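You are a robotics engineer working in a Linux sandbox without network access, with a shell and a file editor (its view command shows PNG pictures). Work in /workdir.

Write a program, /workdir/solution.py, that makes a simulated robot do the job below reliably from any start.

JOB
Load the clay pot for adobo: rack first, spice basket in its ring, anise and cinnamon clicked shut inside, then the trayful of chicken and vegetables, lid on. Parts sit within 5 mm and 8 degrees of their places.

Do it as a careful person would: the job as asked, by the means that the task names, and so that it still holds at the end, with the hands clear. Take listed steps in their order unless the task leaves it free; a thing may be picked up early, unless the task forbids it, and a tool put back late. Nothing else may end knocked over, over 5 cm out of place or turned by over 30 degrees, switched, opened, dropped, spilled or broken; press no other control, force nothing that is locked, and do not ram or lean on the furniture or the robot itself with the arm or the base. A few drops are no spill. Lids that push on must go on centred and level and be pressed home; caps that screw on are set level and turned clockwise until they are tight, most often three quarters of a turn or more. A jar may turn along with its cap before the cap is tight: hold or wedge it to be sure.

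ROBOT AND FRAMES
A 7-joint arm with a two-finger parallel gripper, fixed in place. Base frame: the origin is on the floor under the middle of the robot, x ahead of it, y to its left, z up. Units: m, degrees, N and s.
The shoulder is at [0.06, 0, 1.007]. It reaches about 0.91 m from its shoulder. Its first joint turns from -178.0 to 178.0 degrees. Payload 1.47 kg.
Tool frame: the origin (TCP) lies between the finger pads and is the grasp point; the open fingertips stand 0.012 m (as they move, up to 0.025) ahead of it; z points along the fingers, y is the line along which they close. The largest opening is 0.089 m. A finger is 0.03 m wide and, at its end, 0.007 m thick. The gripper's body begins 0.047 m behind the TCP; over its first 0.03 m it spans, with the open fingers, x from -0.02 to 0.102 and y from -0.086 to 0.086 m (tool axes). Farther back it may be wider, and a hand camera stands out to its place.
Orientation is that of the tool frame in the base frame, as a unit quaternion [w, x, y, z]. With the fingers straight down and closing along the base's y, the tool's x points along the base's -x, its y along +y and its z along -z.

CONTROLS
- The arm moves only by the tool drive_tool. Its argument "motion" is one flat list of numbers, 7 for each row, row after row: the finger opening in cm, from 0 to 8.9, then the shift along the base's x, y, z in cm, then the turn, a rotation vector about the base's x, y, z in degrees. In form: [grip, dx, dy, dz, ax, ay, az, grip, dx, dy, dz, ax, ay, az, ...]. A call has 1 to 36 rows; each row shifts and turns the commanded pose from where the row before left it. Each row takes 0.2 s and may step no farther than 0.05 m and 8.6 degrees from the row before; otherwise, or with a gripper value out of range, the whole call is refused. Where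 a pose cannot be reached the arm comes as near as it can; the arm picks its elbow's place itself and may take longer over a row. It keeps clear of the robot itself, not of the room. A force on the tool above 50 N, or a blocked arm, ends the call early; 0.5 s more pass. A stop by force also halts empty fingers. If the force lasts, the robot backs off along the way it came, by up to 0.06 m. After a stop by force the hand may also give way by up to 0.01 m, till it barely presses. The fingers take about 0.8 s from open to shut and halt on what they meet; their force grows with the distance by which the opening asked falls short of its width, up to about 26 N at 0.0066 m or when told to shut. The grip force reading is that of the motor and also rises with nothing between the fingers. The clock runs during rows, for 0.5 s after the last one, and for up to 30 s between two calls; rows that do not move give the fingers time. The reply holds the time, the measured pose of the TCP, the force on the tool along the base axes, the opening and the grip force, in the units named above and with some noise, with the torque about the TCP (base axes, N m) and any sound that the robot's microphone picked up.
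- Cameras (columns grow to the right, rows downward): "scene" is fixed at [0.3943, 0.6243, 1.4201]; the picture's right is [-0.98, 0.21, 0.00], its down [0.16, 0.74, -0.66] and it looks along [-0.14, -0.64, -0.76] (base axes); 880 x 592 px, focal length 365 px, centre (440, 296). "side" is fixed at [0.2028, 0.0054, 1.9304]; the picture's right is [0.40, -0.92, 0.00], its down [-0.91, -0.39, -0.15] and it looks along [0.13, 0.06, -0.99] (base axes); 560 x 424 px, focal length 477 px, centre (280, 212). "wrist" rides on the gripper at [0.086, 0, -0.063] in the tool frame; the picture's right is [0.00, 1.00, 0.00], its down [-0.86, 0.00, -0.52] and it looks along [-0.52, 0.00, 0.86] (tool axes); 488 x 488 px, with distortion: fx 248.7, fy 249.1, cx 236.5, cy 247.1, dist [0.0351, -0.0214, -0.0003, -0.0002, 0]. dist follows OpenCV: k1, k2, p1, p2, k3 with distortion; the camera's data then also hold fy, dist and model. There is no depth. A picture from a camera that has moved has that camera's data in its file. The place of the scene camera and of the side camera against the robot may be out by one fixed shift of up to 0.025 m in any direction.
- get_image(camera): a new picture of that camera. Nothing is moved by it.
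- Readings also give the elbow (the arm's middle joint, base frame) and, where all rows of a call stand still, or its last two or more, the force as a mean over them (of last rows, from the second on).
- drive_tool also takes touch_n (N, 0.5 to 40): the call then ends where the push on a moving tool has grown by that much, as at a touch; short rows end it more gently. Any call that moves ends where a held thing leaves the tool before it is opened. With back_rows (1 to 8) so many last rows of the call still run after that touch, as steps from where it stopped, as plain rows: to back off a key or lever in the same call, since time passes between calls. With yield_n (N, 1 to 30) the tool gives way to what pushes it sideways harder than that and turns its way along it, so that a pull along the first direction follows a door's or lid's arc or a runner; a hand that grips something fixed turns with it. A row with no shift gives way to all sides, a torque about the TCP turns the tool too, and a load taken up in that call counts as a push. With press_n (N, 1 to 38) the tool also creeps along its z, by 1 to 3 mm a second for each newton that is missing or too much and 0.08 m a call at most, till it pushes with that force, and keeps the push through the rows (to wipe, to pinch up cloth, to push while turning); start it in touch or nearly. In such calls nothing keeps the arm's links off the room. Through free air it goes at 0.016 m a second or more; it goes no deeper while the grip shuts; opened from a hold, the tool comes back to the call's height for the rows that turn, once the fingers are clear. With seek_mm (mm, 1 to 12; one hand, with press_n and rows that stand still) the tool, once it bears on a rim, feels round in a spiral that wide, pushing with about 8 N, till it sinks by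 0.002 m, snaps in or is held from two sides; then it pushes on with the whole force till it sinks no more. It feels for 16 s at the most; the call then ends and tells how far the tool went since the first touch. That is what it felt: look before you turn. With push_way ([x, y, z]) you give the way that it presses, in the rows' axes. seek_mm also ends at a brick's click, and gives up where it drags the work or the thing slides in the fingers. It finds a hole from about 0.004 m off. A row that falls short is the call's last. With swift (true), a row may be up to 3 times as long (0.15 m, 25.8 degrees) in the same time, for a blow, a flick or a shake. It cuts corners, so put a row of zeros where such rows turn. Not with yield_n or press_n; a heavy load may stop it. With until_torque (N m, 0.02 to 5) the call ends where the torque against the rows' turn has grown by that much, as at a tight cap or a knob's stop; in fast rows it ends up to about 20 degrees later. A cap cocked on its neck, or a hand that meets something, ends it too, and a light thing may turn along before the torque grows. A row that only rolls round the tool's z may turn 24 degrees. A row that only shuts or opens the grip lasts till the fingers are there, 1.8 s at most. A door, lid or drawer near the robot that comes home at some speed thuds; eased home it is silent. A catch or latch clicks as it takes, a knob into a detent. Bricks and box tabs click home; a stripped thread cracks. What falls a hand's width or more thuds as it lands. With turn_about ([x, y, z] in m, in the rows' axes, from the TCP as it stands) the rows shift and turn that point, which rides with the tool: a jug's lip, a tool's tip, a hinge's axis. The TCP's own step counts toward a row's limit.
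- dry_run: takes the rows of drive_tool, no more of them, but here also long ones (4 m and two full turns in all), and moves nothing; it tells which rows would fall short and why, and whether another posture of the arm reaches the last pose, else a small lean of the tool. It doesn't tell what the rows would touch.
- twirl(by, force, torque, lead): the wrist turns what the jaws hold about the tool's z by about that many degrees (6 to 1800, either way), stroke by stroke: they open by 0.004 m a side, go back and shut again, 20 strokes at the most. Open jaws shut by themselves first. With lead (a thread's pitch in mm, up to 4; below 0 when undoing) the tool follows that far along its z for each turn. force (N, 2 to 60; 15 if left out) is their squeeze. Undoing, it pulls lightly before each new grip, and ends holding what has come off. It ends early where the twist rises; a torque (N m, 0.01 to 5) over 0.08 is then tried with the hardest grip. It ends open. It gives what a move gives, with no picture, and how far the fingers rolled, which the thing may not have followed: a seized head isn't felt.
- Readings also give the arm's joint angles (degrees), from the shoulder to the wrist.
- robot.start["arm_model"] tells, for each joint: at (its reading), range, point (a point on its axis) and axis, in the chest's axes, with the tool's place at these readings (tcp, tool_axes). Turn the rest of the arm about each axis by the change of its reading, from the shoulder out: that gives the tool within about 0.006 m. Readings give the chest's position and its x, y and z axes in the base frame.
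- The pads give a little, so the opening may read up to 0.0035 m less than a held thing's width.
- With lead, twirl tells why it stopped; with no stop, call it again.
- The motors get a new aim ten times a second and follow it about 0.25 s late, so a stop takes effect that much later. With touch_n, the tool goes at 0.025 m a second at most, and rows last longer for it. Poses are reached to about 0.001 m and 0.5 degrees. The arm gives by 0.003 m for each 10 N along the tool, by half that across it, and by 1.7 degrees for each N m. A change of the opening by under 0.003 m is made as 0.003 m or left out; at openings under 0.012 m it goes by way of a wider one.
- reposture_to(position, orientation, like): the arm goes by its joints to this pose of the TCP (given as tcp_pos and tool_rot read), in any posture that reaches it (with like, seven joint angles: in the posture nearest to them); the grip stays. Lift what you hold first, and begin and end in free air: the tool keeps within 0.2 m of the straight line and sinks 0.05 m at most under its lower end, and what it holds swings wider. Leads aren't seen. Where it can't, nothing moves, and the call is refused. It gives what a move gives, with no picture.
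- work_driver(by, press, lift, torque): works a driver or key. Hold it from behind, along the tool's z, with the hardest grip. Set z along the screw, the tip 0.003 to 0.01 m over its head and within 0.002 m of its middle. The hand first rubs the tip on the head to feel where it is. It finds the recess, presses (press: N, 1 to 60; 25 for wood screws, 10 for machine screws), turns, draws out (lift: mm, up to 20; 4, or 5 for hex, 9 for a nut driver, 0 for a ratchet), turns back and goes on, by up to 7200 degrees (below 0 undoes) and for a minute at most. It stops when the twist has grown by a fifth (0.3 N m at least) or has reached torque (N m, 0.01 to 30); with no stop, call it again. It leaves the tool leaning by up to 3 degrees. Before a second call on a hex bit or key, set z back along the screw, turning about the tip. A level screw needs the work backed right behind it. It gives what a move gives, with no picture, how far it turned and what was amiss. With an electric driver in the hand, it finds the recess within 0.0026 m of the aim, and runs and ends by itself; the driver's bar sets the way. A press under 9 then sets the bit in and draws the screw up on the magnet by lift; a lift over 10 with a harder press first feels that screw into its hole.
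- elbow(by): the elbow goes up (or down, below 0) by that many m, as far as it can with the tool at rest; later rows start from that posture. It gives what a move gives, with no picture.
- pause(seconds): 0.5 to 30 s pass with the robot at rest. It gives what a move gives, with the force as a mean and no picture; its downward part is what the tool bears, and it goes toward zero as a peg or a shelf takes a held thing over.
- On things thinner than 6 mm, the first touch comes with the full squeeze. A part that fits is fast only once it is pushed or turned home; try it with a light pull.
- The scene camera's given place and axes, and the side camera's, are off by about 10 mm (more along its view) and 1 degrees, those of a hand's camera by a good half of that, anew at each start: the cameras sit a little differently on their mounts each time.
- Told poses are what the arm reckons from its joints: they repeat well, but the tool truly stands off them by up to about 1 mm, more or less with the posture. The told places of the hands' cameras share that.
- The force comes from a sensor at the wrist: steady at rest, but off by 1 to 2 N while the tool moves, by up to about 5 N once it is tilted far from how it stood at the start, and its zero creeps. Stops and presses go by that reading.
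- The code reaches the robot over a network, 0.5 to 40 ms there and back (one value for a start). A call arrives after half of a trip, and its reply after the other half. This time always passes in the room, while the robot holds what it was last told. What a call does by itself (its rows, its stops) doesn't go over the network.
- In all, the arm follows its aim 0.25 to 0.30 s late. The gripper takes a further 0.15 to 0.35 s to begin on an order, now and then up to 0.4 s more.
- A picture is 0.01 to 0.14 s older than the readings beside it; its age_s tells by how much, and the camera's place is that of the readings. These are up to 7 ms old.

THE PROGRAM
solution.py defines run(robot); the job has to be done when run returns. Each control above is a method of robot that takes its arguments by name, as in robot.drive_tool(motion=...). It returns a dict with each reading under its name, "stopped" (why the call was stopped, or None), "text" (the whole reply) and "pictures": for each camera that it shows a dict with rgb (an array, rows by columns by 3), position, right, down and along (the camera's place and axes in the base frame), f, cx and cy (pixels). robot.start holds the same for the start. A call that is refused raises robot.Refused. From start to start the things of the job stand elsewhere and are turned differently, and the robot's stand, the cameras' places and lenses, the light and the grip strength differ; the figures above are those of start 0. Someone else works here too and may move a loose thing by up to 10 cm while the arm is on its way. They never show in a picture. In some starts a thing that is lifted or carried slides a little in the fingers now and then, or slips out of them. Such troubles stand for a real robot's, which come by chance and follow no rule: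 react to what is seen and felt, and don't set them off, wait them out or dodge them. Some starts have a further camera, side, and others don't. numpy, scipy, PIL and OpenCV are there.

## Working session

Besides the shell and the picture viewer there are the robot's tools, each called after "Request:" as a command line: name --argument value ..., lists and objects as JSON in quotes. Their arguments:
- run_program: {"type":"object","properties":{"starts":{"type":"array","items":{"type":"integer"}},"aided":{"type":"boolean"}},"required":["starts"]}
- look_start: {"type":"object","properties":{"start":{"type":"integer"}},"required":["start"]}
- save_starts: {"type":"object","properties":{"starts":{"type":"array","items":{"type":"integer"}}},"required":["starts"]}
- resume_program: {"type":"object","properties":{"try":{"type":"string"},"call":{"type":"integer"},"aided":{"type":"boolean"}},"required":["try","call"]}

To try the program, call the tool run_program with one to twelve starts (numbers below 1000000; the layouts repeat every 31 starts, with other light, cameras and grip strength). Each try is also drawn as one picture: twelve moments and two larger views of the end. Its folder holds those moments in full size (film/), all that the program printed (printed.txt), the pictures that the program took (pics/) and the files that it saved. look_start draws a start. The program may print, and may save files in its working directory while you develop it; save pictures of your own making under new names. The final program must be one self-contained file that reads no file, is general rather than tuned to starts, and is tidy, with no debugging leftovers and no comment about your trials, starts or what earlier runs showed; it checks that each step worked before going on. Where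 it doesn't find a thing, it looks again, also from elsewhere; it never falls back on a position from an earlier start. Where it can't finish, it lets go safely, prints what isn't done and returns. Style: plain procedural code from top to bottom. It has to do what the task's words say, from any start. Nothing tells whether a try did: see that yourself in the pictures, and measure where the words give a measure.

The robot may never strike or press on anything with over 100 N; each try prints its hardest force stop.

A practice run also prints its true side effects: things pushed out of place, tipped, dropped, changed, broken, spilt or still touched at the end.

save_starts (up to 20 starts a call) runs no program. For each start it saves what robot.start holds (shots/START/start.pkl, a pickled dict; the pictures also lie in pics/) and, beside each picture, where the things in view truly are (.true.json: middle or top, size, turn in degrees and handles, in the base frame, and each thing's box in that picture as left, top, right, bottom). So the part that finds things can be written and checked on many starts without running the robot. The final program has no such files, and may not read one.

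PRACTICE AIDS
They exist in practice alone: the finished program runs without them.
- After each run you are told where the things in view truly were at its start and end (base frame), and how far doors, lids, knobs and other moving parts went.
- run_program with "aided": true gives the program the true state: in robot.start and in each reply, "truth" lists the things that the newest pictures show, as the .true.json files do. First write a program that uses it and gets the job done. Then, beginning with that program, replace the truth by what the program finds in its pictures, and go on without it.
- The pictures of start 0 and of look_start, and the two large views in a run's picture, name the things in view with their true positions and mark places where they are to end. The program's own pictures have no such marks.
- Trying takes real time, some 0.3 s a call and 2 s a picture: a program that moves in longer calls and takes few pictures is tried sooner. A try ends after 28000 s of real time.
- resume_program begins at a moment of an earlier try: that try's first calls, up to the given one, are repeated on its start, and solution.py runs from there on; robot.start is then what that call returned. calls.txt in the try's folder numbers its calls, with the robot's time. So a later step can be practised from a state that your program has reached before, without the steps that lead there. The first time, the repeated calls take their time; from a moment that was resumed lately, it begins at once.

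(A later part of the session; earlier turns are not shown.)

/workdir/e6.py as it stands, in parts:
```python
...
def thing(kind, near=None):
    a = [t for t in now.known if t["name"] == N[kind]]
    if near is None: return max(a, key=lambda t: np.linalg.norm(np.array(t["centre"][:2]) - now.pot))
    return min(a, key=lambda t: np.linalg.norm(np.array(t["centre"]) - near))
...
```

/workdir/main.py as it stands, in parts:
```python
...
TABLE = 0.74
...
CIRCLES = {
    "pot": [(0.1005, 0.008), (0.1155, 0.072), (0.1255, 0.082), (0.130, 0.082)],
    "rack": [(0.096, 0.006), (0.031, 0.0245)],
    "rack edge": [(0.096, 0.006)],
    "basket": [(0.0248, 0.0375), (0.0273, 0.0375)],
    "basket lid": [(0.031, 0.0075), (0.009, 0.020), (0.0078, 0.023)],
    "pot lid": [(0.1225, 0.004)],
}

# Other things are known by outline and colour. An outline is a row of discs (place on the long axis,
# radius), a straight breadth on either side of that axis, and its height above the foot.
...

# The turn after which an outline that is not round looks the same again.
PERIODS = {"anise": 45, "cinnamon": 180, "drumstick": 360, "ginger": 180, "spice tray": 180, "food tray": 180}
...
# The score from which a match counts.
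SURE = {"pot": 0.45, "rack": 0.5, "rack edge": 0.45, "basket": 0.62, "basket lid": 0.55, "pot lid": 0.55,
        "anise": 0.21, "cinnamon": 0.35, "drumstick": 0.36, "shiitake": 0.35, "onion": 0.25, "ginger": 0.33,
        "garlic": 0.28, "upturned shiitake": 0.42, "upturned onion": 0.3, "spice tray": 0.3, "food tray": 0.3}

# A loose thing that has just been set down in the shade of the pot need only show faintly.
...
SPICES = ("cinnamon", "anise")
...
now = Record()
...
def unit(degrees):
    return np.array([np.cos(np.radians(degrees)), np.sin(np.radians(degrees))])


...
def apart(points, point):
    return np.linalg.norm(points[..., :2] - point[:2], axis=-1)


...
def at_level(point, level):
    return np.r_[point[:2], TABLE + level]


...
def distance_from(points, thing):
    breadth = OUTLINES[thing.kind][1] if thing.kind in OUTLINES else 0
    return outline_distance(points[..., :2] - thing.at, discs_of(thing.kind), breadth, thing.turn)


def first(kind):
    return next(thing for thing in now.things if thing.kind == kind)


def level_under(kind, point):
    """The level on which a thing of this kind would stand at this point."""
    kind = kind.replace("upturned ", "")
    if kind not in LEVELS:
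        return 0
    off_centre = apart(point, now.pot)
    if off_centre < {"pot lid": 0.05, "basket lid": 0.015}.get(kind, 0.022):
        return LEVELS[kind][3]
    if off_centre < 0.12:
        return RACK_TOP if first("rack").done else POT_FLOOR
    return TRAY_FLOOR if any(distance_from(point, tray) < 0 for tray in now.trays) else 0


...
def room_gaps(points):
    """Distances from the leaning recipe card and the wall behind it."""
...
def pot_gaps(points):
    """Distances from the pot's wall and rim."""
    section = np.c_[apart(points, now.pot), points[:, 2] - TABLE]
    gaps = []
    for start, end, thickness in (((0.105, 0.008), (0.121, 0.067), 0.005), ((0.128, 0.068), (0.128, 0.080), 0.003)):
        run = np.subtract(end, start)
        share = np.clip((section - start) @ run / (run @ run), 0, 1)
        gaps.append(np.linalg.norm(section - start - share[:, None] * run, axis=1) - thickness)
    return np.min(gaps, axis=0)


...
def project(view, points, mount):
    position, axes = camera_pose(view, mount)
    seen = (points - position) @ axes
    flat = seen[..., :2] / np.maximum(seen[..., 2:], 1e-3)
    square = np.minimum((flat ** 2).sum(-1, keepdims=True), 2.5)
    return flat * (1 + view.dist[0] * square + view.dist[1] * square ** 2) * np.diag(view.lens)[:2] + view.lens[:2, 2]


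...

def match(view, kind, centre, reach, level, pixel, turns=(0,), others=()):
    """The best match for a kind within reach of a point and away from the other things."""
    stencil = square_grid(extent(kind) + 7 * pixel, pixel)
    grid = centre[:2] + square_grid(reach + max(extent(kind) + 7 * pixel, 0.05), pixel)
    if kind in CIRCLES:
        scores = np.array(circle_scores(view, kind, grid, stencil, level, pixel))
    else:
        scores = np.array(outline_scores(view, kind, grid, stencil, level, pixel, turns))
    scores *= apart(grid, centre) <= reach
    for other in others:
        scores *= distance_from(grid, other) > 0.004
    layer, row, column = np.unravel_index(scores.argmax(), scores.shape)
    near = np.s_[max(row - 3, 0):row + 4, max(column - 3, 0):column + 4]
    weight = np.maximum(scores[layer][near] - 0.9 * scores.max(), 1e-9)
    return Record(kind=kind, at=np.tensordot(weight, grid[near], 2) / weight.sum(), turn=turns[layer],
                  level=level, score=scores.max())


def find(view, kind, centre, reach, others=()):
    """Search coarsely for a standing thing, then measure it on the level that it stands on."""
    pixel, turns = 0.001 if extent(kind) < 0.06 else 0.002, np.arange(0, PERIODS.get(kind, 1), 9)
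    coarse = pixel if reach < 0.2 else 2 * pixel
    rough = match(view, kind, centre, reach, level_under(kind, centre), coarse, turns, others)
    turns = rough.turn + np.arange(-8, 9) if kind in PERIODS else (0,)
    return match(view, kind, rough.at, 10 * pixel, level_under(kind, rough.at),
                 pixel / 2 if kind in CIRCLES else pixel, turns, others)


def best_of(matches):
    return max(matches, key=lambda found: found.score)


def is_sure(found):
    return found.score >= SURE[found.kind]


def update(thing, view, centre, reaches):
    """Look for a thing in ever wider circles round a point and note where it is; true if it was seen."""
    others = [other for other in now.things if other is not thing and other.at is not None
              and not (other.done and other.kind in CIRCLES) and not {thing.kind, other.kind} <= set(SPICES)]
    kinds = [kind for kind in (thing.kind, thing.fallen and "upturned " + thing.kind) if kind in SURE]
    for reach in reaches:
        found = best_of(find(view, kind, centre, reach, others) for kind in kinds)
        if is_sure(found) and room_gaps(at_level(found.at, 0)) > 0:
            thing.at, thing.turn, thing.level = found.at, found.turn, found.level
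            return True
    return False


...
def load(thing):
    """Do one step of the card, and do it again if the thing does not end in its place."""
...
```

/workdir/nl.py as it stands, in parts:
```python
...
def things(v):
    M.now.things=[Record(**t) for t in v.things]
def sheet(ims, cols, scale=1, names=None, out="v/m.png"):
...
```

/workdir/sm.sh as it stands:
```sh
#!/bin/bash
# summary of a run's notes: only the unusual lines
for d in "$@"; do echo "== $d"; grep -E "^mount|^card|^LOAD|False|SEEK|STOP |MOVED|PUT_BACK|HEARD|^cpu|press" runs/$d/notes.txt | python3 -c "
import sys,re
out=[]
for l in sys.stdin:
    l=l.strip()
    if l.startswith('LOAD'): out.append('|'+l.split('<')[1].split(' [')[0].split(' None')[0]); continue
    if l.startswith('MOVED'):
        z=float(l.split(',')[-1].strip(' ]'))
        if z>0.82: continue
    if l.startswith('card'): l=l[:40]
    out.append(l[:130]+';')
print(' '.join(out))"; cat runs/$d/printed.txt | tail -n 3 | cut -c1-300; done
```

Request:
run_program --starts '[34,37,38,39,40,41,42,43]' --aided true

```text
start 34: the program ran to its end; ended at 633 s after 378 calls; force stops 0; side effects: none; picture: runs/019_start34/film.png
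truly, at the start (base frame, m): clay pot middle [0.412, 0.007, 0.781], turned -89.0 degrees; braising rack middle [0.63, -0.429, 0.753], turned 83.0 degrees; spice basket middle [0.63, 0.303, 0.763], turned 93.0 degrees; clay pot lid middle [0.377, -0.304, 0.767], turned 2.0 degrees; large star anise middle [0.583, 0.464, 0.748], turned -77.0 degrees; thick cinnamon quill middle [0.657, 0.466, 0.749], turned 91.0 degrees; plump drumstick middle [0.378, 0.259, 0.762], turned -39.0 degrees; plump drumstick middle [0.386, 0.332, 0.762], turned -32.0 degrees; large shiitake cap middle [0.349, 0.399, 0.755], turned -92.0 degrees; large shiitake cap middle [0.373, 0.464, 0.755], turned -22.0 degrees; small garlic head middle [0.422, 0.396, 0.763], turned -92.0 degrees; ginger chunk middle [0.484, 0.294, 0.753], turned -63.0 degrees; red onion half middle [0.473, 0.449, 0.756], turned -62.0 degrees; spice basket lid middle [0.625, 0.393, 0.755], turned 93.0 degrees; leaflet middle [0.647, 0.015, 0.873], turned -90.0 degrees
truly, at the end (base frame, m): clay pot middle [0.412, 0.007, 0.781], turned -89.0 degrees; braising rack middle [0.414, 0.008, 0.761], turned 81.0 degrees; spice basket middle [0.413, 0.007, 0.774], turned 97.0 degrees; clay pot lid middle [0.413, 0.009, 0.839], turned -2.0 degrees; large star anise middle [0.413, 0.007, 0.763], turned -62.0 degrees; thick cinnamon quill middle [0.41, 0.008, 0.773], turned -10.0 degrees; plump drumstick middle [0.471, 0.015, 0.773], turned 69.0 degrees; plump drumstick middle [0.354, 0.018, 0.773], turned -135.0 degrees; large shiitake cap middle [0.462, -0.045, 0.766], turned -33.0 degrees; large shiitake cap middle [0.37, -0.053, 0.766], turned 15.0 degrees; small garlic head middle [0.418, -0.061, 0.774], turned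 -87.0 degrees; ginger chunk middle [0.435, 0.072, 0.764], turned -175.0 degrees; red onion half middle [0.388, 0.074, 0.767], turned 152.0 degrees; spice basket lid middle [0.413, 0.007, 0.798], turned 94.0 degrees; leaflet middle [0.647, 0.015, 0.873], turned -90.0 degrees; yellow tray middle [0.409, 0.357, 0.747], turned -92.0 degrees

start 37: the program ran to its end; ended at 616 s after 375 calls; force stops 0; side effects: none; picture: runs/019_start37/film.png
truly, at the start (base frame, m): clay pot middle [0.411, -0.027, 0.781], turned -91.0 degrees; braising rack middle [0.644, -0.465, 0.753], turned 88.0 degrees; spice basket middle [0.626, 0.258, 0.763], turned 90.0 degrees; clay pot lid middle [0.38, -0.449, 0.767], turned 9.0 degrees; large star anise middle [0.587, 0.421, 0.748], turned -80.0 degrees; thick cinnamon quill middle [0.661, 0.42, 0.749], turned 89.0 degrees; plump drumstick middle [0.366, 0.222, 0.762], turned -40.0 degrees; plump drumstick middle [0.375, 0.295, 0.762], turned -33.0 degrees; large shiitake cap middle [0.339, 0.363, 0.755], turned -93.0 degrees; large shiitake cap middle [0.364, 0.427, 0.755], turned -23.0 degrees; small garlic head middle [0.412, 0.359, 0.763], turned -93.0 degrees; ginger chunk middle [0.473, 0.256, 0.753], turned -64.0 degrees; red onion half middle [0.463, 0.411, 0.756], turned -63.0 degrees; spice basket lid middle [0.626, 0.348, 0.755], turned 90.0 degrees; leaflet middle [0.647, -0.035, 0.873], turned -90.0 degrees; yellow tray middle [0.398, 0.32, 0.747], turned -93.0 degrees
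truly, at the end (base frame, m): clay pot middle [0.411, -0.027, 0.781], turned -92.0 degrees; braising rack middle [0.412, -0.027, 0.761], turned 92.0 degrees; spice basket middle [0.411, -0.028, 0.774], turned 97.0 degrees; clay pot lid middle [0.412, -0.029, 0.839], turned 7.0 degrees; large star anise middle [0.412, -0.027, 0.763], turned -73.0 degrees; thick cinnamon quill middle [0.41, -0.028, 0.773], turned 50.0 degrees; plump drumstick middle [0.47, -0.023, 0.773], turned 69.0 degrees; plump drumstick middle [0.352, -0.016, 0.773], turned -132.0 degrees; large shiitake cap middle [0.373, -0.086, 0.766], turned -31.0 degrees; large shiitake cap middle [0.455, -0.079, 0.766], turned 3.0 degrees; small garlic head middle [0.412, -0.095, 0.774], turned -83.0 degrees; ginger chunk middle [0.43, 0.04, 0.765], turned -161.0 degrees; red onion half middle [0.386, 0.034, 0.767], turned -34.0 degrees; spice basket lid middle [0.411, -0.028, 0.798], turned 93.0 degrees; leaflet middle [0.647, -0.035, 0.873], turned -90.0 degrees; yellow tray middle [0.398, 0.32, 0.747], turned -93.0 degrees

start 38: the program ran to its end; ended at 620 s after 380 calls; force stops 0; side effects: none; picture: runs/019_start38/film.png
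truly, at the start (base frame, m): clay pot middle [0.415, -0.085, 0.781], turned -90.0 degrees; braising rack middle [0.644, -0.502, 0.753], turned 87.0 degrees; spice basket middle [0.639, 0.201, 0.763], turned 86.0 degrees; clay pot lid middle [0.371, -0.46, 0.767], turned 104.0 degrees; large star anise middle [0.613, 0.366, 0.748], turned -84.0 degrees; thick cinnamon quill middle [0.686, 0.359, 0.749], turned 84.0 degrees; plump drumstick middle [0.362, 0.174, 0.762], turned -34.0 degrees; plump drumstick middle [0.364, 0.247, 0.762], turned -27.0 degrees; large shiitake cap middle [0.322, 0.311, 0.755], turned -88.0 degrees; large shiitake cap middle [0.341, 0.378, 0.755], turned -18.0 degrees; small garlic head middle [0.396, 0.314, 0.763], turned -88.0 degrees; ginger chunk middle [0.466, 0.217, 0.753], turned -59.0 degrees; red onion half middle [0.441, 0.371, 0.756], turned -58.0 degrees; spice basket lid middle [0.645, 0.29, 0.755], turned 86.0 degrees; yellow tray middle [0.385, 0.274, 0.747], turned -88.0 degrees; white tray middle [0.644, 0.277, 0.747], turned -94.0 degrees
truly, at the end (base frame, m): clay pot middle [0.415, -0.085, 0.781], turned -90.0 degrees; braising rack middle [0.416, -0.085, 0.761], turned 84.0 degrees; spice basket middle [0.415, -0.086, 0.774], turned 83.0 degrees; clay pot lid middle [0.416, -0.085, 0.839], turned 103.0 degrees; large star anise middle [0.416, -0.085, 0.763], turned -64.0 degrees; plump drumstick middle [0.356, -0.074, 0.773], turned -127.0 degrees; plump drumstick middle [0.475, -0.079, 0.773], turned 66.0 degrees; large shiitake cap middle [0.372, -0.144, 0.766], turned 146.0 degrees; large shiitake cap middle [0.462, -0.139, 0.766], turned 1.0 degrees; small garlic head middle [0.422, -0.156, 0.774],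 turned -70.0 degrees; ginger chunk middle [0.437, -0.018, 0.764], turned -170.0 degrees; red onion half middle [0.389, -0.022, 0.767], turned -28.0 degrees; spice basket lid middle [0.415, -0.086, 0.798], turned 86.0 degrees; leaflet middle [0.649, -0.094, 0.873], turned -90.0 degrees; yellow tray middle [0.385, 0.274, 0.747], turned -88.0 degrees

start 39: the program ran to its end; ended at 609 s after 375 calls; force stops 0; side effects: none; picture: runs/019_start39/film.png
truly, at the start (base frame, m): clay pot middle [0.398, -0.099, 0.781], turned -91.0 degrees; braising rack middle [0.647, -0.524, 0.753], turned 88.0 degrees; spice basket middle [0.606, 0.208, 0.763], turned 81.0 degrees; clay pot lid middle [0.399, -0.403, 0.767], turned 93.0 degrees; large star anise middle [0.594, 0.375, 0.748], turned -89.0 degrees; thick cinnamon quill middle [0.667, 0.362, 0.749], turned 79.0 degrees; plump drumstick middle [0.352, 0.198, 0.762], turned -36.0 degrees; plump drumstick middle [0.357, 0.271, 0.762], turned -29.0 degrees; large shiitake cap middle [0.317, 0.337, 0.755], turned -90.0 degrees; large shiitake cap middle [0.338, 0.402, 0.755], turned -20.0 degrees; small garlic head middle [0.39, 0.337, 0.763], turned -90.0 degrees; ginger chunk middle [0.457, 0.238, 0.753], turned -61.0 degrees; red onion half middle [0.438, 0.392, 0.756], turned -60.0 degrees; spice basket lid middle [0.62, 0.297, 0.755], turned 81.0 degrees; leaflet middle [0.647, -0.085, 0.873], turned -90.0 degrees
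truly, at the end (base frame, m): clay pot middle [0.398, -0.099, 0.781], turned -91.0 degrees; braising rack middle [0.397, -0.099, 0.761], turned 73.0 degrees; spice basket middle [0.397, -0.098, 0.774], turned 83.0 degrees; clay pot lid middle [0.398, -0.098, 0.839], turned 97.0 degrees; large star anise middle [0.397, -0.096, 0.763], turned -85.0 degrees; thick cinnamon quill middle [0.394, -0.1, 0.773], turned -62.0 degrees; plump drumstick middle [0.456, -0.093, 0.773], turned 68.0 degrees; plump drumstick middle [0.339, -0.084, 0.773], turned -133.0 degrees; large shiitake cap middle [0.357, -0.156, 0.766], turned -50.0 degrees; large shiitake cap middle [0.44, -0.153, 0.766], turned -7.0 degrees; small garlic head middle [0.403, -0.171, 0.774], turned -76.0 degrees; ginger chunk middle [0.417, -0.034, 0.764], turned -6.0 degrees; red onion half middle [0.373, -0.034, 0.767], turned -35.0 degrees; spice basket lid middle [0.397, -0.098, 0.798], turned 72.0 degrees; leaflet middle [0.647, -0.085, 0.873], turned -90.0 degrees; yellow tray middle [0.379, 0.297, 0.747], turned -90.0 degrees

start 40: the program ran to its end; ended at 614 s after 376 calls; force stops 0; side effects: none; picture: runs/019_start40/film.png
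truly, at the start (base frame, m): clay pot middle [0.408, -0.159, 0.781], turned -88.0 degrees; braising rack middle [0.642, -0.545, 0.753], turned 90.0 degrees; spice basket middle [0.608, 0.153, 0.763], turned 91.0 degrees; clay pot lid middle [0.398, -0.507, 0.767], turned 94.0 degrees; large star anise middle [0.568, 0.316, 0.748], turned -79.0 degrees; thick cinnamon quill middle [0.642, 0.315, 0.749], turned 89.0 degrees; plump drumstick middle [0.356, 0.083, 0.762], turned -40.0 degrees; plump drumstick middle [0.365, 0.156, 0.762], turned -33.0 degrees; large shiitake cap middle [0.329, 0.224, 0.755], turned -93.0 degrees; large shiitake cap middle [0.354, 0.288, 0.755], turned -23.0 degrees; small garlic head middle [0.403, 0.22, 0.763], turned -93.0 degrees; ginger chunk middle [0.463, 0.116, 0.753], turned -64.0 degrees; red onion half middle [0.454, 0.272, 0.756], turned -63.0 degrees; spice basket lid middle [0.607, 0.243, 0.755], turned 91.0 degrees; leaflet middle [0.647, -0.135, 0.873], turned -90.0 degrees; yellow tray middle [0.388, 0.18, 0.747], turned -93.0 degrees
truly, at the end (base frame, m): clay pot middle [0.408, -0.159, 0.781], turned -88.0 degrees; braising rack middle [0.407, -0.159, 0.761], turned 69.0 degrees; spice basket middle [0.408, -0.16, 0.774], turned 91.0 degrees; clay pot lid middle [0.408, -0.157, 0.839], turned 95.0 degrees; large star anise middle [0.408, -0.156, 0.763], turned -67.0 degrees; thick cinnamon quill middle [0.409, -0.161, 0.773], turned -146.0 degrees; plump drumstick middle [0.349, -0.148, 0.773], turned -130.0 degrees; plump drumstick middle [0.468, -0.155, 0.773], turned 63.0 degrees; large shiitake cap middle [0.369, -0.217, 0.766], turned -38.0 degrees; large shiitake cap middle [0.45, -0.21, 0.766], turned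 0.0 degrees; small garlic head middle [0.413, -0.229, 0.774], turned -65.0 degrees; ginger chunk middle [0.43, -0.094, 0.764], turned -172.0 degrees; red onion half middle [0.381, -0.097, 0.767], turned 156.0 degrees; spice basket lid middle [0.408, -0.16, 0.798], turned 99.0 degrees; leaflet middle [0.647, -0.135, 0.873], turned -90.0 degrees; yellow tray middle [0.388, 0.18, 0.747], turned -93.0 degrees

start 41: the program ran to its end; ended at 616 s after 383 calls; force stops 0; side effects: none; picture: runs/019_start41/film.png
truly, at the start (base frame, m): clay pot middle [0.412, 0.227, 0.781], turned -44.0 degrees; braising rack middle [0.875, 0.104, 0.753], turned 135.0 degrees; spice basket middle [0.347, 0.604, 0.763], turned 136.0 degrees; clay pot lid middle [0.662, -0.018, 0.767], turned 135.0 degrees; large star anise middle [0.203, 0.69, 0.748], turned -34.0 degrees; thick cinnamon quill middle [0.256, 0.742, 0.749], turned 135.0 degrees; plump drumstick middle [0.201, 0.387, 0.762], turned 4.0 degrees; plump drumstick middle [0.157, 0.445, 0.762], turned 11.0 degrees; large shiitake cap middle [0.084, 0.469, 0.755], turned -49.0 degrees; large shiitake cap middle [0.057, 0.533, 0.755], turned 21.0 degrees; small garlic head middle [0.14, 0.517, 0.763], turned -49.0 degrees; ginger chunk middle [0.255, 0.485, 0.753], turned -20.0 degrees; red onion half middle [0.14, 0.59, 0.756], turned -19.0 degrees; spice basket lid middle [0.282, 0.666, 0.755], turned 136.0 degrees
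truly, at the end (base frame, m): clay pot middle [0.412, 0.227, 0.781], turned -44.0 degrees; braising rack middle [0.413, 0.227, 0.761], turned 123.0 degrees; spice basket middle [0.413, 0.227, 0.774], turned 134.0 degrees; clay pot lid middle [0.41, 0.225, 0.839], turned 134.0 degrees; large star anise middle [0.413, 0.228, 0.763], turned -21.0 degrees; thick cinnamon quill middle [0.416, 0.221, 0.773], turned 82.0 degrees; plump drumstick middle [0.451, 0.272, 0.774], turned -165.0 degrees; plump drumstick middle [0.361, 0.194, 0.773], turned -87.0 degrees; large shiitake cap middle [0.484, 0.223, 0.766], turned 0.0 degrees; large shiitake cap middle [0.428, 0.157, 0.766], turned 34.0 degrees; small garlic head middle [0.468, 0.182, 0.774], turned -32.0 degrees; ginger chunk middle [0.383, 0.29, 0.764], turned -128.0 degrees; red onion half middle [0.353, 0.253, 0.767], turned 19.0 degrees; spice basket lid middle [0.413, 0.227, 0.798], turned 137.0 degrees; leaflet middle [0.588, 0.397, 0.873], turned -45.0 degrees; yellow tray middle [0.156, 0.479, 0.747], turned -49.0 degrees

start 42: the program ran to its end; ended at 712 s after 438 calls; force stops 0; side effects: none; picture: runs/019_start42/film.png
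truly, at the start (base frame, m): clay pot middle [0.405, -0.041, 0.781], turned -92.0 degrees; braising rack middle [0.644, -0.423, 0.753], turned 89.0 degrees; spice basket middle [0.619, 0.256, 0.763], turned 83.0 degrees; clay pot lid middle [0.404, -0.347, 0.767], turned 93.0 degrees; large star anise middle [0.602, 0.423, 0.748], turned -87.0 degrees; thick cinnamon quill middle [0.675, 0.411, 0.749], turned 81.0 degrees; plump drumstick middle [0.379, 0.194, 0.762], turned -32.0 degrees; plump drumstick middle [0.378, 0.267, 0.762], turned -25.0 degrees; large shiitake cap middle [0.333, 0.33, 0.755], turned -85.0 degrees; large shiitake cap middle [0.349, 0.397, 0.755], turned -15.0 degrees; small garlic head middle [0.407, 0.336, 0.763], turned -85.0 degrees; ginger chunk middle [0.481, 0.242, 0.753], turned -56.0 degrees; red onion half middle [0.45, 0.394, 0.756], turned -55.0 degrees; spice basket lid middle [0.63, 0.345, 0.755], turned 83.0 degrees; leaflet middle [0.65, -0.031, 0.873], turned -90.0 degrees; yellow tray middle [0.398, 0.295, 0.747], turned -85.0 degrees
truly, at the end (base frame, m): clay pot middle [0.405, -0.041, 0.781], turned -92.0 degrees; braising rack middle [0.406, -0.04, 0.761], turned 88.0 degrees; spice basket middle [0.407, -0.04, 0.774], turned 82.0 degrees; clay pot lid middle [0.406, -0.042, 0.839], turned 92.0 degrees; large star anise middle [0.407, -0.038, 0.763], turned -75.0 degrees; thick cinnamon quill middle [0.404, -0.036, 0.773], turned -63.0 degrees; plump drumstick middle [0.347, -0.028, 0.773], turned -128.0 degrees; plump drumstick middle [0.464, -0.034, 0.773], turned 63.0 degrees; large shiitake cap middle [0.451, -0.096, 0.766], turned -46.0 degrees; large shiitake cap middle [0.367, -0.099, 0.766], turned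 -7.0 degrees; small garlic head middle [0.41, -0.112, 0.774], turned -73.0 degrees; ginger chunk middle [0.426, 0.028, 0.764], turned 10.0 degrees; red onion half middle [0.381, 0.022, 0.767], turned -26.0 degrees; spice basket lid middle [0.407, -0.04, 0.798], turned 86.0 degrees; white tray middle [0.628, 0.332, 0.747], turned -97.0 degrees; yellow tray middle [0.398, 0.295, 0.747], turned -85.0 degrees
Stopped: the pot lid was not found. Not done: pot lid

start 43: the program ran to its end; ended at 605 s after 369 calls; force stops 0; side effects: none; picture: runs/019_start43/film.png
truly, at the start (base frame, m): clay pot middle [0.389, 0.269, 0.781], turned -45.0 degrees; braising rack middle [0.86, 0.121, 0.753], turned 133.0 degrees; spice basket middle [0.324, 0.628, 0.763], turned 135.0 degrees; clay pot lid middle [0.585, 0.01, 0.767], turned 129.0 degrees; large star anise middle [0.181, 0.715, 0.748], turned -35.0 degrees; thick cinnamon quill middle [0.235, 0.766, 0.749], turned 134.0 degrees; plump drumstick middle [0.183, 0.414, 0.762], turned 11.0 degrees; plump drumstick middle [0.132, 0.467, 0.762], turned 18.0 degrees; large shiitake cap middle [0.056, 0.482, 0.755], turned -42.0 degrees; large shiitake cap middle [0.022, 0.542, 0.755], turned 28.0 degrees; small garlic head middle [0.106, 0.536, 0.763], turned -42.0 degrees; ginger chunk middle [0.224, 0.519, 0.753], turned -13.0 degrees; red onion half middle [0.097, 0.609, 0.756], turned -12.0 degrees; spice basket lid middle [0.26, 0.691, 0.755], turned 135.0 degrees; yellow tray middle [0.127, 0.501, 0.747], turned -42.0 degrees; leaflet middle [0.553, 0.433, 0.873], turned -45.0 degrees
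truly, at the end (base frame, m): clay pot middle [0.389, 0.269, 0.781], turned -45.0 degrees; braising rack middle [0.389, 0.27, 0.761], turned 118.0 degrees; spice basket middle [0.389, 0.27, 0.774], turned 138.0 degrees; clay pot lid middle [0.39, 0.268, 0.839], turned 126.0 degrees; large star anise middle [0.389, 0.272, 0.763], turned -36.0 degrees; thick cinnamon quill middle [0.387, 0.272, 0.773], turned 35.0 degrees; plump drumstick middle [0.339, 0.236, 0.773], turned -83.0 degrees; plump drumstick middle [0.427, 0.315, 0.773], turned 108.0 degrees; large shiitake cap middle [0.405, 0.201, 0.766], turned 7.0 degrees; large shiitake cap middle [0.459, 0.261, 0.766], turned 37.0 degrees; small garlic head middle [0.443, 0.222, 0.774], turned -24.0 degrees; ginger chunk middle [0.359, 0.333, 0.764], turned -130.0 degrees; red onion half middle [0.327, 0.297, 0.767], turned 21.0 degrees; spice basket lid middle [0.389, 0.27, 0.798], turned 130.0 degrees; leaflet middle [0.553, 0.433, 0.873], turned -45.0 degrees; yellow tray middle [0.127, 0.501, 0.747], turned -42.0 degrees
```

```bash
cd /workdir && ./sm.sh 019_start{34,37,38,39,40,41,42,43} | cut -c1-520 | sed 's/card True[^;]*;//'; awk '/^LOAD <pot lid/,0' runs/019_start42/notes.txt | grep -v "^ *move" | head -40 | cut -c1-150
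```

```text
== 019_start34
mount [-5.   0.5  5.3  0.6  0.2  0.2] True err [0.7 0.2] dz 0 tilt 0;  |rack |basket |anise MOVED spice basket lid [0.625, 0.393, 0.755] [0.646, 0.327, 0.755]; |cinnamon |basket lid => approach False; HEARD snap; press (18,) {} t: 290.8 foot 0.0447 []; |drumstick |drumstick |shiitake |shiitake |onion |ginger |garlic |pot lid cpu 50;
== 019_start37
mount [-1.4 -2.8 -9.5 -1.   0.5  0.1] True err [-0.5 -0.2] dz 0 tilt 0;  |rack |basket |anise |cinnamon |basket lid HEARD snap; press (18,) {} t: 275.9 foot 0.0454 []; |drumstick |drumstick |shiitake |shiitake |onion |ginger |garlic |pot lid STOP stopped in row 5: it sank and bears again, or is held from two sides; the commanded pose is now the measured one; press (10,) {'seek_mm': 5} t: 610.2 foot 0.0727 []; cpu 49;
== 019_start38
mount [-4.1 -2.9  5.6 -1.   0.4 -0.4] True err [-0.7 -0.2] dz 0 tilt 0;  |rack |basket |anise |cinnamon |basket lid HEARD snap; press (18,) {} t: 276.8 foot 0.0421 []; |drumstick |drumstick |shiitake |shiitake |onion |ginger |garlic |pot lid MOVED clay pot lid [0.371, -0.46, 0.767] [0.436, -0.476, 0.767]; SEEK <pot lid None> [ 0.3691 -0.4594]; => approach False; cpu 49;
== 019_start39
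mount [-1.8 -2.6  6.6 -0.3 -1.3  0.1] True err [0.6 0. ] dz 0 tilt 0;  |rack |basket |anise |cinnamon |basket lid HEARD snap; press (18,) {} t: 273.1 foot 0.0438 []; |drumstick |drumstick |shiitake |shiitake STOP stopped in row 6: the held thing left the tool; the commanded pose is now the measured one; |onion |ginger |garlic |pot lid cpu 48;
== 019_start40
mount [-4.2 -5.2  2.9 -0.7  0.  -0.6] True err [-0.4 -0.1] dz 0 tilt 0;  |rack |basket |anise |cinnamon |basket lid HEARD snap; press (18,) {} t: 276.5 foot 0.0438 []; |drumstick |drumstick |shiitake |shiitake |onion |ginger |garlic |pot lid cpu 48;
== 019_start41
mount [-1.6 -2.2 -5.2 -0.5  0.3  0.1] True err [1.8 0.4] dz 0 tilt 0;  |rack |basket |anise |cinnamon |basket lid HEARD snap; press (18,) {} t: 272.6 foot 0.0439 []; |drumstick |drumstick |shiitake |shiitake |onion |ginger |garlic |pot lid MOVED clay pot lid [0.662, -0.018, 0.767] [0.721, -0.074, 0.767]; SEEK <pot lid None> [ 0.6636 -0.0183]; => approach False; cpu 49;
== 019_start42
mount [-2.1  1.6  2.9 -0.5  0.1 -0.1] True err [-1.1  0.5] dz 0 tilt 0;  |rack |basket |anise |cinnamon |basket lid HEARD snap; press (18,) {} t: 275.4 foot 0.0442 []; |drumstick |drumstick |shiitake |shiitake |onion |ginger |garlic |pot lid => is_in_place False; SEEK <pot lid [ 0.4022 -0.0441]> [ 0.4022 -0.0441]; cpu 52;
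Stopped: the pot lid was not found. Not done: pot lid
== 019_start43
mount [ 1.9  1.7 11.1  0.   0.6  0.1] True err [-0.6  0.5] dz 0 tilt 0;  |rack |basket |anise |cinnamon |basket lid HEARD snap; press (18,) {} t: 277.3 foot 0.0454 []; |drumstick |drumstick |shiitake |shiitake |onion |ginger |garlic |pot lid cpu 49;
LOAD <pot lid [ 0.4023 -0.3462]>
 APPROACH <pot lid [ 0.4023 -0.3462]> ()
  => plan_grasp <pot lid [ 0.4023 -0.3462]> () ([ 0.4023 -0.3462  0.7982],-45.32,0)
  find view70 0.015 <pot lid [ 0.403  -0.3463] s0.91> err [-1.   0.7] dz 0 tilt 0
  find view71 0.015 <pot lid [ 0.4032 -0.3464] s0.87> err [-0.8  0.6] dz 0 tilt 0
 => approach True
 => close_on <pot lid [ 0.4032 -0.3464]> True
 PUT_IN <pot lid [ 0.4032 -0.3464]>
  => plan_release <pot lid [ 0.4032 -0.3464]> (-46.64,0.073)
  MOVED clay pot lid [0.404, -0.347, 0.767] [0.405, -0.04, 0.869]
  view72 HELD off [-0. -1. -1.] tilt 0
  spot [ 0.4044 -0.0401] err [-0.6  0.9] dz 0 tilt 0
  in_hand True [-1.3 -0.3 58.7] err [-1.   0.7] dz 0 tilt 0
  view73 HELD off [ 1. -1.  0.] tilt 0
  spot [ 0.4044 -0.0401] err [-0.6  0.9] dz 0 tilt 0
  in_hand True [-1.8 -0.2 58.7] err [-1.8  0.9] dz -0 tilt 0
  SEAT <pot lid [ 0.4032 -0.3464]> [ 0.4044 -0.0401] 0.073
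  => seat True foot 0.0748
 => put_in True
 IS_IN_PLACE <pot lid [ 0.4042 -0.0397]>
  spot [ 0.4044 -0.0401] err [-0.6  0.9] dz 0 tilt 0
  find view74 0.012 <pot lid [ 0.4022 -0.0441] s0.86> err [-3.8 -2.1] dz 0 tilt 0
 => is_in_place False
 find view75 0.12 <pot [ 0.4003 -0.0512] s0.24> err [ -4.7 -10.2] dz 0 tilt 0
 SEEK <pot lid [ 0.4022 -0.0441]> [ 0.4022 -0.0441]
  find view76 0.06 <pot lid [ 0.3901 -0.0451] s0.43> err [-15.9  -3.1] dz 0 tilt 0
  find view76 0.19 <pot lid [ 0.3901 -0.0451] s0.43> err [-15.9  -3.1] dz 0 tilt 0
  find view77 0.06 <pot lid [ 0.3914 -0.0479] s0.43> err [-14.6  -5.9] dz 0 tilt 0
  find view77 0.19 <pot lid [ 0.3914 -0.0479] s0.43> err [-14.6  -5.9] dz 0 tilt 0
  find view78 0.06 <pot lid [ 0.3903 -0.0451] s0.45> err [-15.7  -3.1] dz 0 tilt 0
  find view78 0.19 <pot lid [ 0.3903 -0.0451] s0.45> err [-15.7  -3.1] dz 0 tilt 0
  find view79 0.06 <pot lid [ 0.3833 -0.2852] s0.12> err [ -22.7 -243.2] dz -73 tilt 0
  find view79 0.19 <pot lid [ 0.373 -0.513] s0.22> err [ -33. -471.] dz -73 tilt 0
  find view80 0.06 <pot lid [0.4128 0.2717] s0.34> err [  6.8 313.7] dz -69 tilt 0
  find view80 0.19 <pot lid [0.4128 0.2717] s0.34> err [  6.8 313.7] dz -69 tilt 0
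  find view81 0.06 <pot lid [ 0.6263 -0.3389] s0.27> err [ 220.3 -296.9] dz -73 tilt 0
  find view81 0.19 <pot lid [ 0.6263 -0.3389] s0.27> err [ 220.3 -296.9] dz -73 tilt 0
  find view82 0.06 <pot lid [0.6255 0.3295] s0.45> err [219.5 371.5] dz -69 tilt 0
  find view82 0.19 <pot lid [0.6251 0.3318] s0.46> err [219.1 373.8] dz -69 tilt 0
  find view83 0.06 <pot lid [ 0.3739 -0.5261] s0.22> err [ -32.1 -484.1] dz -73 tilt 0
```

```bash
cd /workdir && python3 sh.py 3 0.9 019_start42:74,76 019_start37:74 017_start32:38,39 017_start33:44 2>&1 | tail -3; cat sh.py nl.py
```

```text
from nl import *
# usage: sh.py cols scale run:n,n run:n ...
ims=[];names=[]
for a in sys.argv[3:]:
    r,ns=a.split(':'); V=load(r)
    for n in ns.split(','):
        v=V[int(n)]; ims.append(v.rgb); names.append(f"{r[4:]} {v.n} {v.tag.split()[0] if v.tag else ''}")
sheet(ims,int(sys.argv[1]),float(sys.argv[2]),names)
import pickle, numpy as np, cv2, sys
from types import SimpleNamespace as Record
import main as M
def load(d):
    L = pickle.load(open(f"runs/{d}/log.pkl","rb"))
    views=[]
    for e in L["views"]:
        v=Record(**e); v.rgb=cv2.imdecode(e["rgb"],1); views.append(v)
    for k,v in L["now"].items(): setattr(M.now,k,v)
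    M.now.robot=Record(start=L["start"])
    return views
def things(v):
    M.now.things=[Record(**t) for t in v.things]
def sheet(ims, cols, scale=1, names=None, out="v/m.png"):
    ims=[cv2.resize(np.ascontiguousarray(i),None,fx=scale,fy=scale,interpolation=cv2.INTER_AREA if scale<1 else cv2.INTER_CUBIC) for i in ims]
    h=max(i.shape[0] for i in ims); w=max(i.shape[1] for i in ims)
    rows=-(-len(ims)//cols); S=np.zeros((rows*h,cols*w,3),np.uint8)
    for k,i in enumerate(ims):
        i=np.ascontiguousarray(i)
        if names: cv2.putText(i,str(names[k]),(4,14),0,0.45,(255,0,0),1)
        S[k//cols*h:k//cols*h+i.shape[0],k%cols*w:k%cols*w+i.shape[1]]=i
    cv2.imwrite(out,S[...,::-1])
NAMES = {"rack": "braising rack", "basket": "spice basket", "anise": "large star anise", "cinnamon": "thick cinnamon quill", "basket lid": "spice basket lid",
      "drumstick": "plump drumstick", "shiitake": "large shiitake cap", "onion": "red onion half", "ginger": "ginger chunk", "garlic": "small garlic head", "pot lid": "clay pot lid", "pot": "clay pot", "spice tray": "white tray", "food tray": "yellow tray"}
K=np.array([1e3]*3+[1]*3)
def true_mount(V, verbose=True):
    from scipy.optimize import least_squares
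    keep=M.now.mount.copy()
    for it in range(2):
        obs=[]
        for v in V:
            if v.held: continue
            for kind in ("pot","rack","basket","basket lid","pot lid"):
                for t in v.truth or []:
                    if t["name"]!=NAMES[kind] or t["tilt"]: continue
                    c=np.array(t["centre"]); lev=t["foot_top_z"][0]-M.TABLE
                    uv=M.project(v,c,M.now.mount)
                    if not (60<uv[0]<430 and 50<uv[1]<400): continue
                    f=M.match(v,kind,c,0.015,lev,0.0005 if M.extent(kind)<.06 else 0.001)
                    if f.score<0.72: continue
                    h=np.mean([x[1] for x in M.CIRCLES[kind]])+lev
                    obs.append((v,kind,M.at_level(c,h),M.project(v,M.at_level(f.at,h),M.now.mount)))
        def res(m): return np.concatenate([(M.project(v,p,m)-uv)*np.linalg.norm(p-v.position)/250*1000 for v,k,p,uv in obs])
        s=least_squares(lambda m:np.r_[res(m),0.1*m/([.006]*3+[.8]*3)],M.now.mount,x_scale=[.006]*3+[.8]*3,loss='soft_l1'); M.now.mount=s.x
    if verbose:
        for o,r in zip(obs,res(s.x).reshape(-1,2)): print(o[0].n,o[1],r.round(1),end='; ')
        print()
    print('true',(s.x*K).round(2),'rms mm %.2f'%res(s.x).std(),len(obs),'used',(keep*K).round(2),'rms %.2f'%np.sqrt((res(keep)**2).mean()))
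    M.now.mount=keep
    return s.x,res
```

View /workdir/v/m.png

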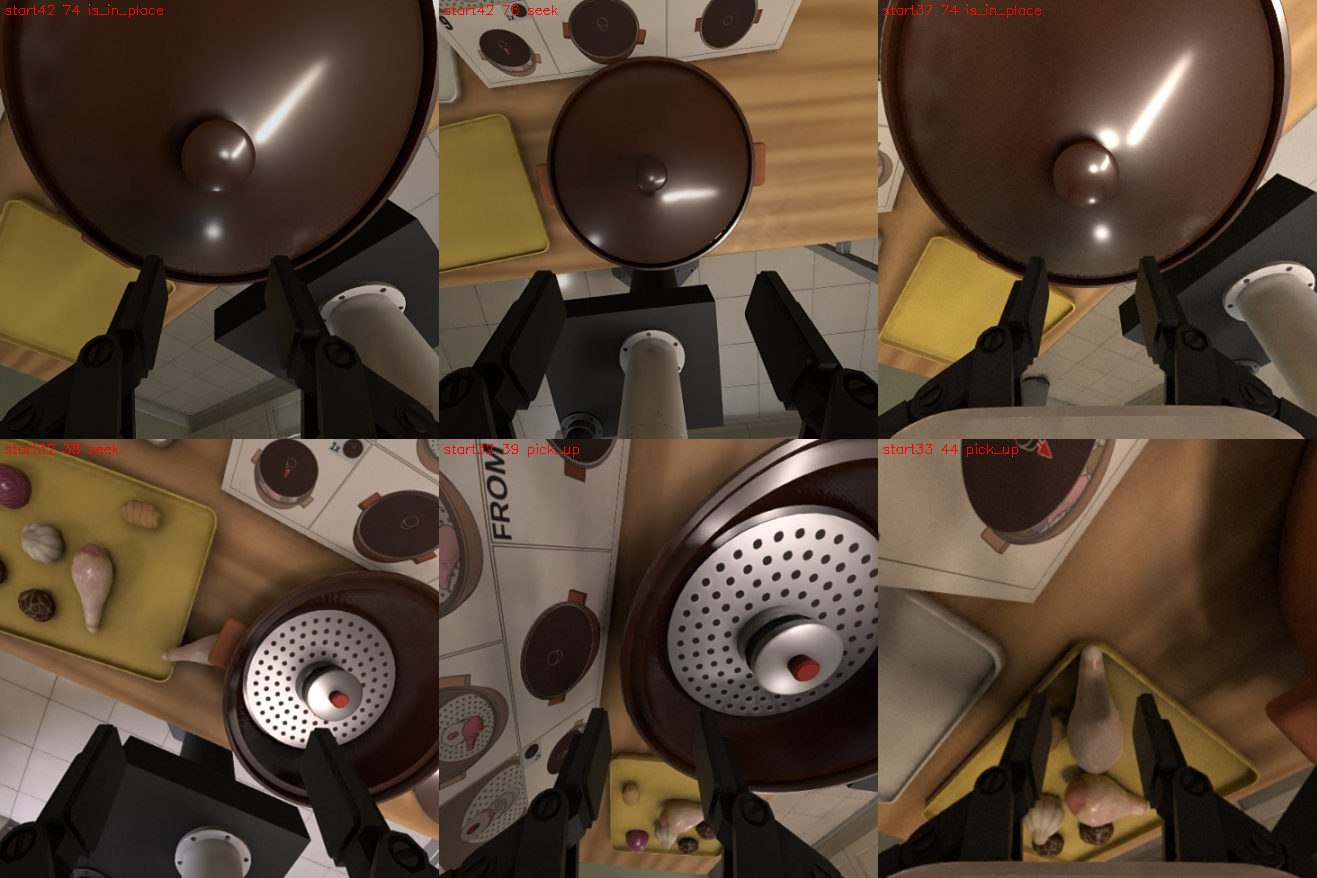

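```bash
cd /workdir && cat > k1.py <<'E'
from nl import *
import nl,glob
from main import *
runs=[d[5:] for d in sorted(glob.glob('runs/01[5-9]_start*')) if glob.glob(d+'/log.pkl')]
opts=[(0.0175,0.046),(0.0175,0.049),(0.017,0.050),(0.018,0.047)]
res={o:[] for o in opts}; old=[]
for r in runs:
    V=nl.load(r)
    for v in V[60:]:
        nl.things(v)
        if not first('garlic').done or v.held: continue
        T=[t for t in v.truth if t['name']=='clay pot lid' and t['centre'][2]>0.83]
        if not T: continue
        c=np.array(T[0]['centre'][:2])
        if apart(v.position,c)>0.15: continue
        f=match(v,'pot lid',c,0.012,0.073,0.001); old.append((round(float(f.score),2),round(1e3*float(apart(f.at,c)),1)))
        for o in opts:
            CIRCLES['knob']=[o]; f=match(v,'knob',c,0.012,0.073,0.0005); res[o].append((round(float(f.score),2),round(1e3*float(apart(f.at,c)),1)))
print('old',old)
for o in opts: print(o,res[o])
E
python3 k1.py
```

```text
old [(0.87, 1.5), (0.94, 1.6), (0.87, 4.2), (0.92, 0.8), (0.92, 2.4), (0.86, 4.0), (0.86, 2.0), (0.89, 1.7), (0.91, 1.4), (0.83, 2.2), (0.87, 2.5), (0.86, 1.0), (0.86, 5.0), (0.9, 2.0), (0.92, 0.8), (0.91, 2.0), (0.85, 1.7), (0.82, 2.8), (0.88, 1.1), (0.87, 3.7), (0.9, 2.2), (0.86, 4.4), (0.87, 6.3), (0.89, 5.5), (0.9, 4.6), (0.89, 6.1), (0.92, 1.2)]
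(0.0175, 0.046) [(0.59, 1.2), (0.55, 1.8), (0.57, 1.5), (0.57, 1.0), (0.56, 2.4), (0.53, 0.9), (0.52, 1.8), (0.54, 2.3), (0.55, 1.4), (0.58, 1.6), (0.53, 1.9), (0.55, 1.4), (0.57, 1.8), (0.54, 1.3), (0.58, 2.4), (0.57, 2.3), (0.59, 1.1), (0.59, 0.5), (0.57, 1.4), (0.56, 0.8), (0.53, 3.1), (0.65, 1.9), (0.72, 1.4), (0.69, 0.6), (0.76, 0.2), (0.71, 1.2), (0.57, 2.7)]
(0.0175, 0.049) [(0.62, 0.6), (0.61, 1.3), (0.59, 0.3), (0.65, 0.4), (0.63, 1.8), (0.59, 0.0), (0.53, 1.3), (0.6, 1.3), (0.59, 0.4), (0.58, 0.8), (0.57, 1.8), (0.6, 0.9), (0.58, 0.6), (0.58, 0.4), (0.58, 1.3), (0.61, 1.7), (0.62, 0.0), (0.61, 0.9), (0.59, 0.2), (0.6, 0.7), (0.56, 2.7), (0.68, 1.0), (0.77, 1.2), (0.73, 0.7), (0.77, 0.2), (0.74, 1.1), (0.62, 1.9)]
(0.017, 0.05) [(0.6, 1.0), (0.59, 1.4), (0.58, 0.6), (0.6, 0.3), (0.58, 2.2), (0.56, 0.4), (0.53, 1.7), (0.55, 1.4), (0.57, 0.8), (0.59, 0.5), (0.54, 2.4), (0.57, 1.3), (0.57, 0.2), (0.56, 0.9), (0.58, 0.9), (0.59, 2.0), (0.6, 0.5), (0.6, 0.9), (0.57, 0.3), (0.58, 1.1), (0.54, 3.0), (0.67, 1.0), (0.7, 1.5), (0.66, 0.6), (0.74, 0.4), (0.66, 1.1), (0.6, 2.1)]
(0.018, 0.047) [(0.64, 0.5), (0.62, 1.2), (0.6, 0.9), (0.65, 0.4), (0.65, 1.7), (0.6, 0.7), (0.53, 1.1), (0.63, 1.4), (0.6, 0.6), (0.57, 1.5), (0.58, 1.3), (0.61, 0.7), (0.58, 1.3), (0.6, 0.5), (0.57, 2.0), (0.61, 1.6), (0.63, 0.7), (0.61, 0.7), (0.61, 0.9), (0.62, 0.1), (0.56, 2.5), (0.68, 1.5), (0.79, 1.1), (0.75, 0.8), (0.76, 0.1), (0.76, 1.2), (0.63, 1.9)]
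```

```bash
cd /workdir && cat > k2.py <<'E'
from nl import *
import nl,glob
from main import *
runs=[d[5:] for d in sorted(glob.glob('runs/01[5-9]_start*')) if glob.glob(d+'/log.pkl')]
CIRCLES['both']=[(0.1225,0.004),(0.018,0.047)]; CIRCLES['knob']=[(0.018,0.047)]
res={}
for r in runs:
    V=nl.load(r)
    for v in V[:3]+V[60:]:
        nl.things(v)
        if v.n>3 and not first('garlic').done: continue
        T=[t for t in v.truth or [] if t['name']=='clay pot lid']
        if not T: continue
        c=np.array(T[0]['centre'][:2]); lev=T[0]['foot_top_z'][0]-TABLE
        if apart(v.position,c)>(0.15 if v.n>3 else 0.3): continue
        g='survey' if v.n<3 else 'held' if v.held else 'pot' if lev>0.05 else 'table'
        for k in ('pot lid','both','knob'):
            f=match(v,k,c,0.012,lev,0.002 if g=='survey' else 0.001); res.setdefault((g,k),[]).append((f.score,1e3*apart(f.at,c)))
for k in sorted(res): a=np.array(res[k]); print(k,len(a),'score min %.2f med %.2f; err med %.1f max %.1f'%(a[:,0].min(),np.median(a[:,0]),np.median(a[:,1]),a[:,1].max()))
E
python3 k2.py
```

```text
('held', 'both') 46 score min 0.23 med 0.42; err med 2.9 max 6.3
('held', 'knob') 46 score min 0.17 med 0.34; err med 4.6 max 11.6
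('held', 'pot lid') 46 score min 0.46 med 0.76; err med 1.1 max 6.8
('pot', 'both') 27 score min 0.59 med 0.65; err med 1.1 max 2.2
('pot', 'knob') 27 score min 0.45 med 0.49; err med 1.3 max 2.6
('pot', 'pot lid') 27 score min 0.82 med 0.88; err med 2.2 max 6.3
('survey', 'both') 35 score min 0.02 med 0.67; err med 2.5 max 8.0
('survey', 'knob') 35 score min 0.02 med 0.52; err med 4.5 max 11.4
('survey', 'pot lid') 35 score min 0.02 med 0.92; err med 2.4 max 8.0
('table', 'both') 52 score min 0.61 med 0.69; err med 1.4 max 3.1
('table', 'knob') 52 score min 0.44 med 0.56; err med 1.9 max 3.3
('table', 'pot lid') 52 score min 0.84 med 0.92; err med 1.1 max 3.5
```

```bash
cd /workdir && cp main.py main_v3.py && python3 - <<'E'
s=open('main.py').read()
def rep(old,new,n=1):
    global s
    assert s.count(old)==n,(s.count(old),old)
    s=s.replace(old,new)
rep('''    "pot lid": [(0.1225, 0.004)],
}
''','''    "pot lid": [(0.1225, 0.004)],
    "knob": [(0.018, 0.047)],
}
''')
rep('''# The turn after which''','''# A second way to know a thing that is no longer as it was laid out.
OTHER_LOOKS = {"shiitake": "upturned shiitake", "onion": "upturned onion", "pot lid": "knob"}

# The turn after which''')
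rep('''"pot lid": 0.55,
        "anise": 0.21, "cinnamon": 0.35, "drumstick": 0.36, "shiitake": 0.35, "onion": 0.25, "ginger": 0.33,
        "garlic": 0.28, "upturned shiitake": 0.42, "upturned onion": 0.3, "spice tray": 0.3, "food tray": 0.3}''',
'''"pot lid": 0.55,
        "knob": 0.45, "anise": 0.21, "cinnamon": 0.35, "drumstick": 0.36, "shiitake": 0.35, "onion": 0.25,
        "ginger": 0.33, "garlic": 0.28, "upturned shiitake": 0.42, "upturned onion": 0.3,
        "spice tray": 0.3, "food tray": 0.3}''')
rep('''    kind = kind.replace("upturned ", "")
''','''    kind = next((usual for usual, other in OTHER_LOOKS.items() if other == kind), kind)
''')
rep('''    """Distances from the pot's wall and rim."""
    section = np.c_[apart(points, now.pot), points[:, 2] - TABLE]
    gaps = []
''','''    """Distances from the pot's handles, wall and rim."""
    section = np.c_[apart(points, now.pot), points[:, 2] - TABLE]
    gaps = [np.linalg.norm(points - at_level(now.pot + 0.14 * unit(now.facing + turn), 0.062), axis=1) - 0.013
            for turn in (-99, -90, -81, 81, 90, 99)]
''')
rep('''def match(view, kind, centre, reach, level, pixel, turns=(0,), others=()):
    """The best match for a kind within reach of a point and away from the other things."""
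''','''def odds(points, thing):
    """Zero where a thing cannot lie, and less than one where it has been sought in vain."""
    possible = room_gaps(np.dstack([points, np.full(points.shape[:2], TABLE)])) > 0
    possible &= np.abs(apart(points, now.pot) - 0.112) > 0.011
    for other in now.things:
        may_overlap = other is thing or other.done and other.kind in CIRCLES or {thing.kind, other.kind} <= set(SPICES)
        if other.at is not None and not may_overlap:
            possible &= distance_from(points, other) > 0.004
    return possible * 0.8 ** sum(apart(points, place) < 0.025 for place in thing.misses)


def match(view, kind, centre, reach, level, pixel, turns=(0,), thing=None):
    """The best match for a kind within reach of a point, at a place where the given thing can lie."""
''')
rep('''    scores *= apart(grid, centre) <= reach
    for other in others:
        scores *= distance_from(grid, other) > 0.004
''','''    scores *= (apart(grid, centre) <= reach) * (odds(grid, thing) if thing else 1)
''')
rep('def find(view, kind, centre, reach, others=()):','def find(view, kind, centre, reach, thing=None):')
rep('coarse, turns, others)','coarse, turns, thing)')
rep('else pixel, turns, others)','else pixel, turns, thing)')
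rep('''    others = [other for other in now.things if other is not thing and other.at is not None
              and not (other.done and other.kind in CIRCLES) and not {thing.kind, other.kind} <= set(SPICES)]
    kinds = [kind for kind in (thing.kind, thing.fallen and "upturned " + thing.kind) if kind in SURE]
    for reach in reaches:
        found = best_of(find(view, kind, centre, reach, others) for kind in kinds)
        if is_sure(found) and room_gaps(at_level(found.at, 0)) > 0:
''','''    kinds = [thing.kind] + ([OTHER_LOOKS[thing.kind]] if thing.handled and thing.kind in OTHER_LOOKS else [])
    for reach in reaches:
        found = best_of(find(view, kind, centre, reach, thing) for kind in kinds)
        if is_sure(found):
''')
open('main.py','w').write(s)
E
grep -n "handle" -i *.py | head; python3 - <<'E'
import sys; sys.path.insert(0,'/workdir')
import os; os.chdir('/workdir')
from nl import *
import nl
from main import *
# handle geometry: draw the model balls in two views
V=nl.load('017_start32'); ims=[]
for n in (38,37,4):
    v=V[n]; im=v.rgb.copy()
    for t in (-99,-90,-81,81,90,99):
        p=at_level(now.pot+0.14*unit(now.facing+t),0.062); u=project(v,p,now.mount); r=0.013*250/np.linalg.norm(p-v.position)
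        cv2.circle(im,tuple(int(x) for x in u),int(r),(0,255,0),1)
    ims.append(im)
sheet(ims,3,0.9)
E
```

```text
main.py:294:    """Distances from the pot's handles, wall and rim."""
main.py:665:    kinds = [thing.kind] + ([OTHER_LOOKS[thing.kind]] if thing.handled and thing.kind in OTHER_LOOKS else [])
```

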